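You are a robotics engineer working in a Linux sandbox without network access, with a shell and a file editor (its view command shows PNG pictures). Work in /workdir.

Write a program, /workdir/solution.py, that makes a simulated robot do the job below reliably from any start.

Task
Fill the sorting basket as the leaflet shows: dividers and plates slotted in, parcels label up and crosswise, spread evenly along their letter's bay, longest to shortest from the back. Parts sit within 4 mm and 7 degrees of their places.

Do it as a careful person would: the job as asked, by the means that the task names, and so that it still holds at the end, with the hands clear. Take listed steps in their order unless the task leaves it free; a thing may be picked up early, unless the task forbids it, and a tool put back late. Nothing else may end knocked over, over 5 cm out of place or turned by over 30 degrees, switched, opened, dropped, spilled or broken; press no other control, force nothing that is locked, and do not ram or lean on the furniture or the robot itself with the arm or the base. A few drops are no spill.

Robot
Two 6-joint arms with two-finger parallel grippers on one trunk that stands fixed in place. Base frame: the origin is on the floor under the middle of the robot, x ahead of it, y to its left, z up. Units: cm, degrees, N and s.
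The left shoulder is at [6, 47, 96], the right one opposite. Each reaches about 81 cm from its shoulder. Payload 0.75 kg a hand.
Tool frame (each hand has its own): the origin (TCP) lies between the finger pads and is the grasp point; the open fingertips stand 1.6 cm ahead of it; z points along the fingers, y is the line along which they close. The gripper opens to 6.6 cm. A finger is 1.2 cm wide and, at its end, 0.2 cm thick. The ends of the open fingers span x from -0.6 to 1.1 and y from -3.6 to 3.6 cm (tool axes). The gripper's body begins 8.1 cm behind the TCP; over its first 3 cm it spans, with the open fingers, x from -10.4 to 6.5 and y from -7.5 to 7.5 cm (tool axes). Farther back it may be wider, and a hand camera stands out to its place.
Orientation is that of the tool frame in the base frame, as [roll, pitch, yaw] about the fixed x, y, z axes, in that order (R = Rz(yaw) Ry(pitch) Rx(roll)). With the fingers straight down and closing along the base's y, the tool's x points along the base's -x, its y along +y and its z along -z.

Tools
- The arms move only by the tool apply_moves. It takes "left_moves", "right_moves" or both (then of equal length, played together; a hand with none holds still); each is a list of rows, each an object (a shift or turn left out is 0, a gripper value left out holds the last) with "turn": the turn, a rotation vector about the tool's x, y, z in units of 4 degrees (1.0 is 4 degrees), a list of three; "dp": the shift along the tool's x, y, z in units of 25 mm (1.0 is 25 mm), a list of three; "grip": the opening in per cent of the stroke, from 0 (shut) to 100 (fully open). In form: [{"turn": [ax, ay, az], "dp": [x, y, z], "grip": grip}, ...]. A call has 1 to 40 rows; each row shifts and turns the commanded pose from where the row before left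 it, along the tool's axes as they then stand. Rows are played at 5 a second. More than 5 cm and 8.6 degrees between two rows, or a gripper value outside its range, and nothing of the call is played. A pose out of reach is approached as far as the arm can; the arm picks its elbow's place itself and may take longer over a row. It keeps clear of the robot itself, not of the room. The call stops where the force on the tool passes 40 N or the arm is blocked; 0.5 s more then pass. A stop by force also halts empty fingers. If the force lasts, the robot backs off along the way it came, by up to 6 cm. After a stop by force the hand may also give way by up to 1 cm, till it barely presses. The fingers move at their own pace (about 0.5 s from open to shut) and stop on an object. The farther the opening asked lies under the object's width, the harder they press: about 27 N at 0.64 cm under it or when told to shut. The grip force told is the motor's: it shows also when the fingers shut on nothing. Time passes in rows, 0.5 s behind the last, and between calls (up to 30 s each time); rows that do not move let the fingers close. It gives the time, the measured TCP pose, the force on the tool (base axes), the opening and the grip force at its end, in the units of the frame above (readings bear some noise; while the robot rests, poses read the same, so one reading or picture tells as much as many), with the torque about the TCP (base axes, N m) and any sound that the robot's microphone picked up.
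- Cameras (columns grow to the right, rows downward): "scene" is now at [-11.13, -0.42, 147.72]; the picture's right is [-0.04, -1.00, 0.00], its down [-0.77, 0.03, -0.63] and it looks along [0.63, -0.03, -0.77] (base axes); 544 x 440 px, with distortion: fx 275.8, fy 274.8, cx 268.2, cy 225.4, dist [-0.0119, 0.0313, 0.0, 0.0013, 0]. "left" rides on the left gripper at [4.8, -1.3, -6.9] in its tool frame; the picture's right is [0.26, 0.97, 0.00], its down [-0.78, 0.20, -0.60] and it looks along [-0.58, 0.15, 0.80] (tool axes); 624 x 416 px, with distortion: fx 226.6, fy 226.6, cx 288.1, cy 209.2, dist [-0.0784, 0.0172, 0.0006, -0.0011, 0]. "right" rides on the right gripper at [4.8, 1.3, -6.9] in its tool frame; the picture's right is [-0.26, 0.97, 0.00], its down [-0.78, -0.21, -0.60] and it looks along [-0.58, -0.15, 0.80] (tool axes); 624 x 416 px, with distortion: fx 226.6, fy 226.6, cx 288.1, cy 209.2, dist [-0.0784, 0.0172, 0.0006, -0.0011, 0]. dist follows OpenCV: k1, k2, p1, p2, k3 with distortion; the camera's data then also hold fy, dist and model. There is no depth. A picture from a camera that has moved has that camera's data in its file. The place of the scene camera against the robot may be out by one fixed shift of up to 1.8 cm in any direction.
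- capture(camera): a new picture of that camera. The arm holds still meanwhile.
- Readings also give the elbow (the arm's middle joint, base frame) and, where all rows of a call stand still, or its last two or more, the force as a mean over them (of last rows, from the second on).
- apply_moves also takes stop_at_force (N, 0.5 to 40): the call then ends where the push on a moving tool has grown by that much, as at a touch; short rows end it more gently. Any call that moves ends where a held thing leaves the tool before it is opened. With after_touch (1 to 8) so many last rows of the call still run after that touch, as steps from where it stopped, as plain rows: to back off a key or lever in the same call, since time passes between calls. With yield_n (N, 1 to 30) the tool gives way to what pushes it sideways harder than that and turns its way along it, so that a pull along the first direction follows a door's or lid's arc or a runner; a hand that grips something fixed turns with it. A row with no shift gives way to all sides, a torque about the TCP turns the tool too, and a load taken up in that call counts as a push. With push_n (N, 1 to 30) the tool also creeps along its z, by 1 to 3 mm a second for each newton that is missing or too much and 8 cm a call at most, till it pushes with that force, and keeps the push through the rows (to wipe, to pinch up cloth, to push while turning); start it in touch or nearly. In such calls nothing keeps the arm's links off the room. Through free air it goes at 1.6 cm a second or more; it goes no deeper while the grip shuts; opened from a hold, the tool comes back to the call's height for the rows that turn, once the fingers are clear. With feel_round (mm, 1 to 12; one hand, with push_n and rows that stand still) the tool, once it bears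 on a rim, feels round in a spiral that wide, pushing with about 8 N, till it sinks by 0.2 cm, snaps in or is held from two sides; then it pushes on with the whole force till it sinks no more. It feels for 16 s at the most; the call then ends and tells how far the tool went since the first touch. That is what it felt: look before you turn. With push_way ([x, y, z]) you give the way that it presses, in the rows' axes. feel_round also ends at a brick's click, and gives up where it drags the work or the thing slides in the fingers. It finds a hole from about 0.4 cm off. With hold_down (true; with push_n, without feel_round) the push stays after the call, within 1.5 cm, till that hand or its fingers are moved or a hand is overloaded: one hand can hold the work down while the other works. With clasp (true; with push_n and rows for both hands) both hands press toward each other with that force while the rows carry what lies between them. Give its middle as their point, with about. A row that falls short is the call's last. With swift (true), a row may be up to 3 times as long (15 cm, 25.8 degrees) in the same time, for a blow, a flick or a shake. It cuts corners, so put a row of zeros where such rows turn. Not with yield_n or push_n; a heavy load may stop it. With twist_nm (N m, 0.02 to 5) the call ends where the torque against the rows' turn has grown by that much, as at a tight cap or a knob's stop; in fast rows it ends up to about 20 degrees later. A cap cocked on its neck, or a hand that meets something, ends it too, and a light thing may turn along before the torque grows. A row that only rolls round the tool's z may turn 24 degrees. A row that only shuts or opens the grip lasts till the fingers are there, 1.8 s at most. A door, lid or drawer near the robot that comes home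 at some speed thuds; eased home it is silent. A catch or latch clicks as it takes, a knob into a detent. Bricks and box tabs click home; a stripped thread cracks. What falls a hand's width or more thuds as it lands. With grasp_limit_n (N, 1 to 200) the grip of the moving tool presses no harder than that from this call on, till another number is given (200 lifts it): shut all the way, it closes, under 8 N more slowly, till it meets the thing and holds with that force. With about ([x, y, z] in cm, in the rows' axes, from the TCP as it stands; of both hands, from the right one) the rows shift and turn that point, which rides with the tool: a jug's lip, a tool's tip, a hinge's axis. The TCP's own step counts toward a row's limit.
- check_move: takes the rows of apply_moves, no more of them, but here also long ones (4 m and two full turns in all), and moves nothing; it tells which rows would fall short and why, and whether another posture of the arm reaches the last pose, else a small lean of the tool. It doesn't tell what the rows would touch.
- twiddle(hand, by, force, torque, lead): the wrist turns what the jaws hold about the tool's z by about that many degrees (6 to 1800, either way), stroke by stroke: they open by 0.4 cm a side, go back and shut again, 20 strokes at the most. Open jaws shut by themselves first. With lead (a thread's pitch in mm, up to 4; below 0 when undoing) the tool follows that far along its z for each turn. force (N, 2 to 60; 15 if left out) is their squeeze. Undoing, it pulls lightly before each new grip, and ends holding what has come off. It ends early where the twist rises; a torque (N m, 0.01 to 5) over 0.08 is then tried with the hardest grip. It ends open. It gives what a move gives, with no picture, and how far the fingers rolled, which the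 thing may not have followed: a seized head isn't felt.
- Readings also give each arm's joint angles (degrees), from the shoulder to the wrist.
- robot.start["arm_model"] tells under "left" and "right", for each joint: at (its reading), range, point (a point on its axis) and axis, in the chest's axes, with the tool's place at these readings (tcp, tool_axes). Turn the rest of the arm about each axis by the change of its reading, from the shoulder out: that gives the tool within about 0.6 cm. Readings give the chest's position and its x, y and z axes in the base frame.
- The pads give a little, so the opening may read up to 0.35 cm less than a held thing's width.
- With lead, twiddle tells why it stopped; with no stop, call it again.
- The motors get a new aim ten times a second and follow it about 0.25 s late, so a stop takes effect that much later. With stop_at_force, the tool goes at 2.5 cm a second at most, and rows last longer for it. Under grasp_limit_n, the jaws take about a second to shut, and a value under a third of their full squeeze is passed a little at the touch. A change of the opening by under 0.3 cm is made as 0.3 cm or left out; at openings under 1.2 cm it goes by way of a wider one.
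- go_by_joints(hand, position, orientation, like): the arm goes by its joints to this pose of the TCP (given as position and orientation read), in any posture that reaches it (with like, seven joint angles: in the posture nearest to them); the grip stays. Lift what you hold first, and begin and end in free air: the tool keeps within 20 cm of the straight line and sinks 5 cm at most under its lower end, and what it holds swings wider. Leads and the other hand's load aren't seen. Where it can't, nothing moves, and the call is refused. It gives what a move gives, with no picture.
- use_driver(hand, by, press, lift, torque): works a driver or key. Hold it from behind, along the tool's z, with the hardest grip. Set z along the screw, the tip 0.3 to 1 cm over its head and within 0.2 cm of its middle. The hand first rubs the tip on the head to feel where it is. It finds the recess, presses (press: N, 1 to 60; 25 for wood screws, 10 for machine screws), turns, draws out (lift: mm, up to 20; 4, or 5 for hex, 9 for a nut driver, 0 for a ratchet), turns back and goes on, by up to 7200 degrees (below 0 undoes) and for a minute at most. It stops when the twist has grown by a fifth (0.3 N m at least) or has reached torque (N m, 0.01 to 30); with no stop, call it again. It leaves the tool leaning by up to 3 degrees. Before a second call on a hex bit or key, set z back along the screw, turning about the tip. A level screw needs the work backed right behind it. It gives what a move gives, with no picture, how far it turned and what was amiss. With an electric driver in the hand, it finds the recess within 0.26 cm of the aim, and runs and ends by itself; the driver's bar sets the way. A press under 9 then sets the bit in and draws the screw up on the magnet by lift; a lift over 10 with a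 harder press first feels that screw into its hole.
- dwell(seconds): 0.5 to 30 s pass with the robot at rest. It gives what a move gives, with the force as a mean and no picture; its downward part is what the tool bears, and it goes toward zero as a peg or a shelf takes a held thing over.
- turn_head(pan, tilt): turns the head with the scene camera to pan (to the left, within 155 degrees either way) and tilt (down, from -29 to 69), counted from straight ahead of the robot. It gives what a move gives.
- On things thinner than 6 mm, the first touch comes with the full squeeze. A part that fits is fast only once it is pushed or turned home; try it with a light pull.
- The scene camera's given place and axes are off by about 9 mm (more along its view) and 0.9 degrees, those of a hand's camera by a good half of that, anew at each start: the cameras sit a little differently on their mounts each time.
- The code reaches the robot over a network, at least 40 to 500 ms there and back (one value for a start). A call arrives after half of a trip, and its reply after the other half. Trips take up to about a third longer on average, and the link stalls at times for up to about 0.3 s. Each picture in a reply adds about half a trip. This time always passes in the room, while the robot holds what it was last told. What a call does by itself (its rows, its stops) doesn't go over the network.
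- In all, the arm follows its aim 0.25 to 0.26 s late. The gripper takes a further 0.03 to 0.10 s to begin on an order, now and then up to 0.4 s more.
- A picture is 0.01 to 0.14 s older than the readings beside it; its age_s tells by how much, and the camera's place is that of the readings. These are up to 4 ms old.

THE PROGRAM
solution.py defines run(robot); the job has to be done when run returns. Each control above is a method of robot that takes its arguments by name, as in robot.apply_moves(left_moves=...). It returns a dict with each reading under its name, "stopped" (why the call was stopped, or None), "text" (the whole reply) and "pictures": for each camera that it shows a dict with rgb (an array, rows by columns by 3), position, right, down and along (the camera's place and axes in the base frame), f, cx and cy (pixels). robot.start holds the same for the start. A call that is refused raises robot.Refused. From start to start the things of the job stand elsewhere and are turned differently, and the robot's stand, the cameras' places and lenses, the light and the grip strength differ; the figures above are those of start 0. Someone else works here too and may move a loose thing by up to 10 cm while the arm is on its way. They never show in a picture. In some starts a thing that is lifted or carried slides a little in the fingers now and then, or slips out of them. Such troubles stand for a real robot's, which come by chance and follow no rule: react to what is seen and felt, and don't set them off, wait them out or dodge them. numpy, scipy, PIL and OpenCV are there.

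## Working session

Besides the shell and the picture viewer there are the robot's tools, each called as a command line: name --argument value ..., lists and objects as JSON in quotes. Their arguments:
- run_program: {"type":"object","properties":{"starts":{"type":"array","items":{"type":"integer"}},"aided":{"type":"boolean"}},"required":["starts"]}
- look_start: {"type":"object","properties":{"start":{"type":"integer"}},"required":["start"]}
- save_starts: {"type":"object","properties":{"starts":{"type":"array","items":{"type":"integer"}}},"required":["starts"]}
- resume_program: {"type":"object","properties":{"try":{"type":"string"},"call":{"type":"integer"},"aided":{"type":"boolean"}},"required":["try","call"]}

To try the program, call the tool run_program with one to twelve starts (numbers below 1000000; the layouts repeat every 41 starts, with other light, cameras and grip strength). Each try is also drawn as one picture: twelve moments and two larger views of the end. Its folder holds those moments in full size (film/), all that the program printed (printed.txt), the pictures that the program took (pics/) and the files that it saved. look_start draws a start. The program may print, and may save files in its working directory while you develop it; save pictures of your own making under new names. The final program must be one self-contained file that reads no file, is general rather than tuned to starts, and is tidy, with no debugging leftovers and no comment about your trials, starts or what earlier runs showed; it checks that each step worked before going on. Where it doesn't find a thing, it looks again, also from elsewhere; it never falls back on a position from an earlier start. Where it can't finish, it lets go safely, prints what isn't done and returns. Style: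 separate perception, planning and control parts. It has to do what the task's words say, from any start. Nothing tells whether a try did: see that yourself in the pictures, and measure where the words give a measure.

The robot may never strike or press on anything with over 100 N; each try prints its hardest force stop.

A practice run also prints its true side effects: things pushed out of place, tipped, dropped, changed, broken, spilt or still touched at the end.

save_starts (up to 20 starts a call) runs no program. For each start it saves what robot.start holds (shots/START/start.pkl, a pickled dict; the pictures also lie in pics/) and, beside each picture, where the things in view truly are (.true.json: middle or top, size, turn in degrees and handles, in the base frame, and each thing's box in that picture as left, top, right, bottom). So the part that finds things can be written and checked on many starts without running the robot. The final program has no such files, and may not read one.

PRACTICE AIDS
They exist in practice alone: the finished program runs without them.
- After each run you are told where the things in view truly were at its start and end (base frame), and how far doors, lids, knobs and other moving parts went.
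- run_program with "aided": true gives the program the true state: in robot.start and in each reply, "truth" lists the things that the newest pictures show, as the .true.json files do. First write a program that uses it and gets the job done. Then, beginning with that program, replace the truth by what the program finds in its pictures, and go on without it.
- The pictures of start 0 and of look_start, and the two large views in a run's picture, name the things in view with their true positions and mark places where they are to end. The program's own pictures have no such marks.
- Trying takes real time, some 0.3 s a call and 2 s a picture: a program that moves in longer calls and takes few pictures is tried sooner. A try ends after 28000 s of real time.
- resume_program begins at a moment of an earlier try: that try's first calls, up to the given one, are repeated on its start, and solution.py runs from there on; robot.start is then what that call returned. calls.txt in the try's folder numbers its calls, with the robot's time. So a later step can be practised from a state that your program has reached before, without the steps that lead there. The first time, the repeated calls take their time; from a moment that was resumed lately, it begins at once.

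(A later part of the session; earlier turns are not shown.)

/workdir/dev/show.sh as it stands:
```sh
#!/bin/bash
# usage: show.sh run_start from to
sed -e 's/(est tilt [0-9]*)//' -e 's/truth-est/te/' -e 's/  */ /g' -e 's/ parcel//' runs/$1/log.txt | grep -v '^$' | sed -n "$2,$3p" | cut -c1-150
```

run_program --starts '[0,12,4,15]' --aided true

```text
start 0: the program ran to its end; ended at 1551 s after 813 calls; force stops 0; side effects: none; picture: runs/017_start0/film.png
truly, at the start (base frame, cm): basket divider middle [55.0, -35.0, 79.7], turned -90.0 degrees; basket divider middle [55.0, -40.2, 79.7], turned -90.0 degrees; blue letter plate middle [60.0, -26.5, 78.5], turned -90.0 degrees; green letter plate middle [69.0, -26.5, 78.5], turned -90.0 degrees; yellow letter plate middle [64.5, -26.5, 78.5], turned -90.0 degrees; thick parcel middle [62.4, 43.0, 77.8], turned 108.0 degrees; flat parcel middle [50.5, -27.0, 76.7], turned -98.0 degrees; roll parcel middle [41.5, 27.5, 77.0], turned -78.0 degrees; tiny parcel middle [66.4, 29.2, 76.7], turned -94.0 degrees; long parcel middle [41.5, 38.5, 77.3], turned -95.0 degrees; short parcel middle [59.2, 27.8, 77.1], turned -86.0 degrees; slim parcel middle [52.4, 36.7, 76.8], turned -155.0 degrees; wide parcel middle [41.5, -27.0, 77.1], turned -83.0 degrees; square parcel middle [50.3, 28.5, 77.4], turned -94.0 degrees; stubby parcel middle [70.7, 39.5, 77.2], turned 0.0 degrees; sorting basket middle [56.2, 1.0, 82.2], turned -90.0 degrees
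truly, at the end (base frame, cm): basket divider middle [56.5, 6.5, 80.1], turned -90.0 degrees; basket divider middle [56.5, -4.7, 80.1], turned -90.0 degrees; blue letter plate middle [71.4, 12.1, 89.9], turned -90.0 degrees; green letter plate middle [71.4, 0.9, 89.8], turned -90.0 degrees; yellow letter plate middle [71.3, -10.3, 89.8], turned -90.0 degrees; thick parcel middle [65.2, 12.1, 78.2], turned -87.0 degrees; flat parcel middle [58.1, 12.1, 77.1], turned -89.0 degrees; roll parcel middle [52.1, 12.0, 77.4], turned -89.0 degrees; tiny parcel middle [46.9, 12.1, 77.1], turned -90.0 degrees; long parcel middle [64.3, 0.9, 77.7], turned -90.0 degrees; short parcel middle [56.5, 1.0, 77.5], turned -90.0 degrees; slim parcel middle [48.2, 1.1, 77.2], turned -90.0 degrees; wide parcel middle [64.3, -10.3, 77.5], turned -89.0 degrees; square parcel middle [56.2, -10.1, 77.8], turned -89.0 degrees; stubby parcel middle [48.0, -10.1, 77.6], turned -88.0 degrees
truly, parts that move: right drawer of the table slides from 0 (shut) to 310 (open) mm: 0 at the start, 0 to 0 on the way, 0 at the end; left drawer of the table slides from 0 (shut) to 310 (open) mm: 0 at the start, 0 to 0 on the way, 0 at the end
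trouble: the basket has moved
trouble: a move was stopped: stopped in row 4 (left hand): the held thing left the tool; the commanded pose is now the measured one
trouble: the basket has moved
trouble: the basket has moved
trouble: something is in the way of the left arm
The basket is filled as the leaflet shows.

start 12: the program ran to its end; ended at 1463 s after 620 calls; force stops 0; side effects: none; picture: runs/017_start12/film.png
truly, at the start (base frame, cm): basket divider middle [40.0, -45.0, 79.7], turned -90.0 degrees; basket divider middle [40.0, -50.2, 79.7], turned -90.0 degrees; blue letter plate middle [45.0, -36.5, 78.5], turned -90.0 degrees; green letter plate middle [54.0, -36.5, 78.5], turned -90.0 degrees; yellow letter plate middle [49.5, -36.5, 78.5], turned -90.0 degrees; thick parcel middle [44.0, 28.5, 77.8], turned -84.0 degrees; flat parcel middle [35.5, -37.0, 76.7], turned -98.0 degrees; roll parcel middle [34.3, 24.7, 77.0], turned -177.0 degrees; tiny parcel middle [53.0, 17.0, 76.7], turned -100.0 degrees; long parcel middle [26.5, 28.5, 77.3], turned -95.0 degrees; short parcel middle [44.2, 17.8, 77.1], turned -86.0 degrees; slim parcel middle [35.0, 31.2, 76.8], turned 53.0 degrees; wide parcel middle [26.5, -37.0, 77.1], turned -83.0 degrees; square parcel middle [35.3, 18.5, 77.4], turned -94.0 degrees; stubby parcel middle [55.4, 25.9, 77.2], turned -164.0 degrees; sorting basket middle [41.2, -9.0, 82.2], turned -90.0 degrees
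truly, at the end (base frame, cm): basket divider middle [41.4, -3.5, 80.1], turned -90.0 degrees; basket divider middle [41.1, -14.7, 80.1], turned -90.0 degrees; blue letter plate middle [56.3, 2.0, 89.8], turned -90.0 degrees; green letter plate middle [56.3, -9.3, 89.8], turned -90.0 degrees; yellow letter plate middle [56.2, -20.4, 89.8], turned -90.0 degrees; thick parcel middle [49.7, 1.8, 78.2], turned -90.0 degrees; flat parcel middle [42.8, 1.9, 77.1], turned -90.0 degrees; roll parcel middle [36.8, 2.1, 77.4], turned -90.0 degrees; tiny parcel middle [31.7, 2.0, 77.1], turned -90.0 degrees; long parcel middle [49.1, -9.2, 77.7], turned -91.0 degrees; short parcel middle [41.2, -9.2, 77.5], turned -91.0 degrees; slim parcel middle [33.2, -9.2, 77.2], turned -88.0 degrees; wide parcel middle [49.0, -20.4, 77.5], turned -90.0 degrees; square parcel middle [41.0, -20.4, 77.8], turned -89.0 degrees; stubby parcel middle [55.4, 25.9, 77.2], turned -164.0 degrees
no way to bring the stubby parcel to its place
no way to bring the stubby parcel to its place
no way to bring the stubby parcel to its place
Not in place: stubby parcel.

start 4: the program ran to its end; ended at 3867 s after 1862 calls; force stops 2, the hardest at 40 N; side effects: none; picture: runs/017_start4/film.png
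truly, at the start (base frame, cm): basket divider middle [60.0, -35.0, 79.7], turned -90.0 degrees; basket divider middle [60.0, -40.2, 79.7], turned -90.0 degrees; blue letter plate middle [65.0, -26.5, 78.5], turned -90.0 degrees; green letter plate middle [74.0, -26.5, 78.5], turned -90.0 degrees; yellow letter plate middle [69.5, -26.5, 78.5], turned -90.0 degrees; thick parcel middle [65.8, 39.9, 77.8], turned -116.0 degrees; flat parcel middle [55.5, -27.0, 76.7], turned -98.0 degrees; roll parcel middle [46.5, 27.5, 77.0], turned -78.0 degrees; long parcel middle [46.5, 38.5, 77.3], turned -95.0 degrees; short parcel middle [62.6, 27.2, 77.1], turned -74.0 degrees; slim parcel middle [56.6, 42.9, 76.8], turned 18.0 degrees; wide parcel middle [46.5, -27.0, 77.1], turned -83.0 degrees; square parcel middle [55.3, 28.5, 77.4], turned -94.0 degrees; stubby parcel middle [74.0, 36.9, 77.2], turned -111.0 degrees; sorting basket middle [61.2, 1.0, 82.2], turned -90.0 degrees; parcel kit board middle [60.0, 1.0, 76.9], turned -90.0 degrees
truly, at the end (base frame, cm): basket divider middle [61.1, 6.5, 80.1], turned -90.0 degrees; basket divider middle [61.2, -4.7, 80.1], turned -90.0 degrees; blue letter plate middle [76.1, 12.0, 89.8], turned -90.0 degrees; green letter plate middle [68.7, -22.0, 76.0], turned 111.0 degrees; yellow letter plate middle [76.2, -10.4, 89.8], turned -90.0 degrees; thick parcel middle [69.9, 11.9, 78.2], turned -89.0 degrees; flat parcel middle [62.8, 12.0, 77.1], turned -90.0 degrees; roll parcel middle [56.8, 12.0, 77.4], turned -90.0 degrees; tiny parcel middle [51.6, 12.2, 77.1], turned -92.0 degrees; long parcel middle [71.2, 1.4, 77.7], turned -95.0 degrees; short parcel middle [61.0, 0.8, 77.5], turned -90.0 degrees; slim parcel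 middle [53.1, 0.7, 77.2], turned -91.0 degrees; wide parcel middle [71.0, -9.7, 77.5], turned -90.0 degrees; square parcel middle [61.0, -10.3, 77.8], turned -90.0 degrees; stubby parcel middle [53.2, -10.4, 77.6], turned -90.0 degrees
truly, parts that move: right drawer of the table slides from 0 (shut) to 310 (open) mm: 0 at the start, 0 to 0 on the way, 0 at the end; left drawer of the table slides from 0 (shut) to 310 (open) mm: 0 at the start, 0 to 0 on the way, 0 at the end
trouble: the plate A does not go in
trouble: a move was stopped: stopped in row 7 (right hand): the force on the tool passed its limit at 40 N (the readings are from after the stop); the commanded pose is now the measured one
trouble: a move was stopped: stopped in row 6 (right hand): the arm was blocked; the commanded pose is now the measured one
trouble: the fingers missed the plate B
no way to bring the plate B to its place
no way to bring the long parcel to its place
trouble: a move was stopped: stopped in row 5 (right hand): the held thing left the tool; the commanded pose is now the measured one
trouble: a move was stopped: stopped in row 4 (right hand): the held thing left the tool; the commanded pose is now the measured one
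no way to bring the wide parcel to its place
trouble: something is in the way of the right arm
no way to bring the plate B to its place
no way to bring the long parcel to its place
no way to bring the wide parcel to its place
no way to bring the plate B to its place
no way to bring the long parcel to its place
no way to bring the wide parcel to its place
trouble: the fingers missed the basket's rim
no way to bring the plate B to its place
no way to bring the long parcel to its place
no way to bring the wide parcel to its place
no way to bring the plate B to its place
no way to bring the long parcel to its place
no way to bring the wide parcel to its place
no way to bring the plate B to its place
no way to bring the long parcel to its place
no way to bring the wide parcel to its place
Not in place: plate B, long parcel, wide parcel.

start 15: the program ran to its end; ended at 103 s after 36 calls; force stops 0; side effects: none; picture: runs/017_start15/film.png
truly, at the start (base frame, cm): basket divider middle [50.0, -50.0, 79.7], turned -90.0 degrees; basket divider middle [50.0, -55.2, 79.7], turned -90.0 degrees; blue letter plate middle [55.0, -41.5, 78.5], turned -90.0 degrees; green letter plate middle [64.0, -41.5, 78.5], turned -90.0 degrees; yellow letter plate middle [59.5, -41.5, 78.5], turned -90.0 degrees; thick parcel middle [54.0, 23.5, 77.8], turned -84.0 degrees; flat parcel middle [45.5, -42.0, 76.7], turned -98.0 degrees; roll parcel middle [36.5, 12.5, 77.0], turned -78.0 degrees; tiny parcel middle [63.0, 12.0, 76.7], turned -100.0 degrees; long parcel middle [36.5, 23.5, 77.3], turned -95.0 degrees; short parcel middle [54.2, 12.8, 77.1], turned -86.0 degrees; slim parcel middle [44.7, 21.5, 76.8], turned -81.0 degrees; wide parcel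 middle [36.5, -42.0, 77.1], turned -83.0 degrees; square parcel middle [45.3, 13.5, 77.4], turned -94.0 degrees; stubby parcel middle [63.2, 24.0, 77.2], turned -75.0 degrees
truly, at the end (base frame, cm): basket divider middle [50.0, -50.0, 79.7], turned -90.0 degrees; basket divider middle [50.0, -55.2, 79.7], turned -90.0 degrees; blue letter plate middle [55.0, -41.5, 78.5], turned -90.0 degrees; green letter plate middle [64.0, -41.5, 78.5], turned -90.0 degrees; yellow letter plate middle [59.5, -41.5, 78.5], turned -90.0 degrees; thick parcel middle [54.0, 23.5, 77.8], turned -84.0 degrees; flat parcel middle [45.5, -42.0, 76.7], turned -98.0 degrees; roll parcel middle [36.5, 12.5, 77.0], turned -78.0 degrees; tiny parcel middle [63.0, 12.0, 76.7], turned -100.0 degrees; long parcel middle [36.5, 23.5, 77.3], turned -95.0 degrees; short parcel middle [54.2, 12.8, 77.1], turned -86.0 degrees; slim parcel middle [44.7, 21.5, 76.8], turned -81.0 degrees; wide parcel middle [36.5, -42.0, 77.1], turned -83.0 degrees; square parcel middle [45.3, 13.5, 77.4], turned -94.0 degrees; stubby parcel middle [63.2, 24.0, 77.2], turned -75.0 degrees; sorting basket middle [51.2, -14.0, 82.2], turned -90.0 degrees
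```

```bash
cd /workdir; tail -25 runs/017_start15/log.txt | cut -c1-170; dev/show.sh 017_start0 1 400 | grep -n "slide\|both\|basket\|EXC\|drag\|RESULT\|peck\|STOP\|SEARCH\|review" | cut -c1-140 | head -90
```

```text
    if any(self.attempt(self.prepare) for _ in range(3)):
           ~~~~~~~~~~~~^^^^^^^^^^^^^^
  File "solution.py", line 2731, in attempt
    return _f(self,wrapped,*a)
  File "solution.py", line 2438, in attempt
    action(*arguments)
    ~~~~~~^^^^^^^^^^^^
  File "solution.py", line 2728, in wrapped
    try: action(*a)
         ~~~~~~^^^^
  File "solution.py", line 2450, in prepare
    self.eyes.find_basket()
    ~~~~~~~~~~~~~~~~~~~~~^^
  File "solution.py", line 2675, in g
    if after: after(self,r,*a,**k)
              ~~~~~^^^^^^^^^^^^^^^
  File "solution.py", line 2687, in found
    if 'sorting basket' in S.truth: S.G=gauge(rig.world.home,S.b0)
                                        ~~~~~^^^^^^^^^^^^^^^^^^^^^
  File "solution.py", line 2623, in gauge
    def gauge(home,b): return home@inverse(flat_pose(b[0],b[1],BASKET_FLOOR,0))
                                                     ~^^^
TypeError: 'function' object is not subscriptable

end t=103 real 85 call 35 v14 drags 0
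3: SEARCH plate B [75.06 0.3 75.8 ] t=132 real 178 call 56 v25
4: SEARCHED [ 69.71 -27.26 78.55 -0. 0. -89.83] te [ 0.04 0.12 -0.05] yaw -1 tilt 0 t=228 real 247 call 87 v39
5:slide to [-13.02 -1.85] t=228 real 247 call 87 v39
6: basket [-0.1 -0.07 0.05] [-0.1 -0.07] 0.05
7: basket [ 0.07 0.14 -0.02] [-0.03 0.06] 0.03
8: both [ 0.04 -0.19 -0.52] at [-9.36 -1.99 0.78] lead [[-0.2, 0.0, 0.7], [-1.0, -0.1, -0.5]] [1.44, 1.4]
9: both [0.01 0.07 0.06] at [-12.01 -2.09 -0.33] lead [[-0.1, 0.1, 0.6], [-0.8, -0.1, -0.5]] [1.44, 1.44]
10: both [ 0.01 -0.02 -0.03] at [-12.63 -2.07 -0.1 ] lead [[-0.2, 0.1, 0.6], [-0.8, -0.1, -0.5]] [1.44, 1.44]
11: basket [-0.07 -0.19 0.2 ] [-12.73 -2.12] 0.10
19: v55 RESULT left divider +0 [-0. 0. 0. 0.] te [ 0.25 -0.02 -0. ] yaw 0 tilt 0 
27: v59 RESULT right divider +0 [-0. 0. 0. 0.] te [ 0.25 0.02 -0. ] yaw -0 tilt 0 
36: basket unseen [-12.68 -1.91] 0.06
38: basket unseen [-12.68 -1.91] 0.06
39: peck failed [ 0.15 0.07 1.64 0.24 -0.38 -0.12]
40: peck failed [ 0.04 0.07 2.01 0.38 -0.22 -0.18]
42: basket unseen [-12.68 -1.91] 0.06
43: v66 RESULT plate A +1 [0. 0. 0. 0.] te [ 0.02 -0.05 0. ] yaw 0 tilt 0 
50: peck failed [-0.15 0.11 1.54 0.36 0.28 0.44]
52: v70 RESULT plate B +0 [11.17 0. 0. 0. ] te [0.08 0.01 0. ] yaw 0 tilt 0 
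59: v74 RESULT plate B +0 [0. 0. 0. 0.] te [0.1 0.05 0. ] yaw -0 tilt 0 
61:slide to [-15.04 -3.83] t=520 real 597 call 279 v75
62: basket [-0.07 -0.12 0.23] [-12.75 -1.94] 0.31
63: basket [ 0.03 0.18 -0.07] [-12.72 -1.77] 0.25
64: both [ 0.04 -0.16 -0.3 ] at [-14.06 -3.72 0.46] lead [[-0.1, 0.1, -0.5], [-0.3, -0.1, 0.0]] [1.44, 1.37]
65: both [0. 0.01 0.04] at [-14.57 -4.16 -0.05] lead [[-0.3, 0.2, -0.6], [-0.4, -0.0, 0.0]] [1.44, 1.37]
66: both [ 0.01 0.02 -0.01] at [-14.6 -4.16 -0.15] lead [[-0.6, 0.4, -0.6], [-0.6, 0.1, 0.0]] [1.44, 1.37]
67: both [ 0.04 -0.03 0.01] at [-14.79 -4.24 -0.8 ] lead [[-0.8, 0.4, -0.6], [-0.5, 0.1, 0.1]] [1.44, 1.37]
68: both [ 0.02 0.02 -0.03] at [-14.91 -4.18 -0.77] lead [[-1.0, 0.4, -0.5], [-0.4, 0.1, 0.1]] [1.44, 1.37]
69: basket [-0.03 -0.17 0. ] [-14.99 -4.18] -0.77
76: v91 RESULT plate C +0 [0. 0. 0. 0.] te [ 0.19 -0.03 0. ] yaw -0 tilt 0 
77:slide to [-13.02 -1.85] t=604 real 698 call 341 v92
78: basket [-0.09 -0.1 0.05] [-14.94 -4.16] -0.64
79: basket [ 0.03 0.21 -0.01] [-14.9 -3.95] -0.65
80: both [ 0.04 -0.16 -0.2 ] at [-13.65 -2.73 -0.85] lead [[0.0, 0.4, 0.1], [0.3, 0.4, -0.1]] [1.44, 1.4]
81: both [-0.03 -0.01 -0.03] at [-13.16 -2.17 -0.43] lead [[-0.1, 0.4, 0.0], [0.4, 0.5, -0.1]] [1.44, 1.4]
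82: basket [ 0.08 -0.19 0.09] [-13.11 -2.21] -0.34
89: v106 RESULT thick +0 [-0.04 0.15 0. 3.14] te [ 0.14 0.03 -0. ] yaw 0 tilt 0 
102: v114 RESULT flat +0 [-0.07 0.03 0. 0.78] te [ 0.15 0.08 -0.05] yaw -0 tilt 0 
113: v120 RESULT tiny +0 [-0.33 0.12 0.01 -5.5 ] te [ 0.15 0.05 -0.01] yaw -1 tilt 0 
114: drag left axis y pad [0.7 0. 0.4] lean 0 tip 13 at [35.02 9.99 77.11]
116: v122 RESULT tiny +0 [0.03 0.12 0. 0.43] te [ 0.18 0.09 -0. ] yaw -1 tilt 0 
123: basket unseen [-13.09 -2.16] -0.38
124: v126 RESULT roll +0 [ 0.21 0.09 -0. 0.2 ] te [ 0.21 -0.01 0. ] yaw 0 tilt 0 
125: drag left axis y pad [0.7 0. 0.4] lean 0 tip 0 at [40.15 9.39 77.4 ]
127: v128 RESULT roll +0 [ 0.1 0.12 -0. -0.2 ] te [ 0.18 -0.03 0. ] yaw 1 tilt 0 
140: basket unseen [-13. -2.14] -0.24
141: v136 RESULT long +0 [-0. 0.02 -0. 0.31] te [0.1 0.04 0. ] yaw 0 tilt 0 
147: basket unseen [-13.05 -2.14] -0.41
149: v140 RESULT short +0 [-0.09 0.06 0. 0.66] te [ 0.01 0.07 -0. ] yaw -0 tilt 0 
156: basket unseen [-13.07 -2.2 ] -0.44
157: v144 RESULT slim +0 [-0.1 -0.15 -0. -0.16] te [0.1 0.19 0. ] yaw 1 tilt 0 
164: basket unseen [-13.07 -2.14] -0.32
165: v148 RESULT wide +0 [ 0.03 -0.03 -0.01 1.11] te [0.04 0.03 0.01] yaw 0 tilt 0 
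177: basket unseen [-13.05 -2.13] -0.36
179: v156 RESULT square +0 [-0.17 -0.05 -0.01 -0.74] te [0.09 0.04 0.01] yaw 1 tilt 0 
181:slide to [-14.95 4.17] t=1155 real 1332 call 634 v157
182: basket [-4.65 -0.07 0.21] [-17.71 -2.08] -0.23
183: basket [-0.1 0.12 -0.06] [-17.81 -1.96] -0.28
184: EXC Trouble('the basket has moved')
187:slide to [-14.95 4.17] t=1216 real 1473 call 648 v161
188: basket [-0.02 0.02 0.07] [-13.09 -2.14] -0.28
189: basket [-0.01 0.1 -0. ] [-13.09 -2.04] -0.28
190: both [ 0.11 -0.12 -0.31] at [-14.15 3.39 -1.28] lead [[-0.3, 0.1, 0.5], [-0.2, 0.2, -0.7]] [1.4, 1.4]
191: both [0.01 0.01 0.02] at [-14.72 3.99 -0.37] lead [[-0.4, 0.1, 0.5], [-0.1, 0.1, -0.7]] [1.4, 1.4]
192: basket [-0.01 -0.06 -0.06] [-14.69 4.09] -0.42
195: STOP 683 stopped in row 4 (left hand): the held thing left the tool; the commanded pose is now the measured one
196: EXC Trouble('a move was stopped: stopped in row 4 (left hand): the held thing left the tool; the commanded pose is now the measured one
198: STOP 685 stopped in row 3 (left hand): the held thing left the tool; the commanded pose is now the measured one
199: SEARCH stubby [70.7 39.02 81.44] t=1306 real 1561 call 685 v169
200: SEARCHED [70.96 38.92 77.2 0. -0.01 -0.85] te [ 0.23 -0.18 0. ] yaw 0 tilt 0 t=1317 real 1570 call 691 v172
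205: basket [ 0.16 -0.01 -0.16] [-14.53 4.09] -0.58
207: basket unseen [-14.53 4.09] -0.58
208: v175 RESULT stubby +0 [-0.12 -0.12 0. 1.7 ] te [ 0.08 0.15 -0. ] yaw 0 tilt 0 
209:review t=1349 real 1603 call 712 v176
211: basket unseen [-14.43 4.05] -0.81
212: basket unseen [-14.43 4.05] -0.81
213: v180 RESULT left divider +1 [0. 0. 0. 0.] te [ -0.06 -11.1 -0. ] yaw -0 tilt 0 
214: v181 RESULT right divider +1 [ 0. -0. 0. 0.] te [ 0.32 0.07 -0. ] yaw -0 tilt 0 
215: v182 RESULT plate A +1 [0. 0. 0. 0.] te [ 0.15 -0.02 0. ] yaw -0 tilt 0 
216: v183 RESULT plate B +1 [0. 0. 0. 0.] te [ 0.08 -0.04 0. ] yaw -0 tilt 0 
217: v183 RESULT plate C +0 [0. 0. 0. 0.] te [ 0.16 -0.07 0.1 ] yaw -0 tilt 0 
218: v183 RESULT thick +0 [ 0.05 0.29 -0. 2.51] te [0.08 0.05 0. ] yaw 0 tilt 0 
219: v183 RESULT flat +0 [-0.04 0.12 0. 0.97] te [ 0.05 -0.05 -0.05] yaw -0 tilt 0 
220: v184 RESULT tiny +1 [ 0.04 0.16 0.01 -0.39] te [ 0.22 0.02 -0.01] yaw 0 tilt 0 
221: v184 RESULT roll +0 [ 0.13 0.24 0. -0. ] te [ 0.17 0.07 -0. ] yaw -0 tilt 0 
222: v184 RESULT long +0 [0.08 0.1 0. 0.41] te [ 0.23 0.01 -0. ] yaw 0 tilt 0 
223: v184 RESULT short +0 [-0.02 0.24 0. 0.43] te [ 0.22 0.13 -0. ] yaw -1 tilt 0 
224: v185 RESULT slim +1 [-0.11 -0.11 -0. -0.38] te [0.12 0.06 0. ] yaw 0 tilt 0 
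225: v186 RESULT wide +1 [ 0.12 0.04 -0.01 1.22] te [0.06 0.05 0.01] yaw -0 tilt 0 
226: v186 RESULT square +0 [-0.18 0.01 -0. 0.14] te [0.1 0.05 0. ] yaw 1 tilt 0 
```

```bash
cd /workdir && wc -l src/*.py dev/*.py
```

```text
   134 src/10_geometry.py
   147 src/20_robot.py
   125 src/30_kit.py
   108 src/35_world.py
   179 src/40_views.py
   228 src/42_basket.py
   293 src/44_parts.py
    75 src/50_routes.py
   355 src/52_grips.py
    84 src/54_basket_plans.py
   164 src/60_arm.py
    84 src/62_rig.py
   199 src/63_eyes.py
   238 src/64_handling.py
   160 src/70_job.py
    60 dev/aid.py
    83 dev/base.py
    20 dev/carve.py
    21 dev/crop.py
    19 dev/e1.py
     1 dev/e10.py
    22 dev/e2.py
    45 dev/e3.py
    16 dev/e4.py
    21 dev/e5.py
     8 dev/e6.py
    19 dev/e7.py
    29 dev/e8.py
    29 dev/e9.py
     7 dev/ed.py
    23 dev/fake.py
    19 dev/fric.py
    31 dev/geo.py
    33 dev/harness.py
    69 dev/hooks.py
    29 dev/kfit.py
    27 dev/kfit2.py
    21 dev/kfit3.py
    18 dev/kin0.py
    38 dev/lat0.py
    37 dev/lat1.py
    25 dev/leaf.py
    17 dev/leaf2.py
    40 dev/leaf3.py
    60 dev/lib.py
    10 dev/plot.py
    16 dev/puts.py
    15 dev/t1.py
    37 dev/t2.py
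    14 dev/t3.py
    11 dev/truth.py
  3563 total
```

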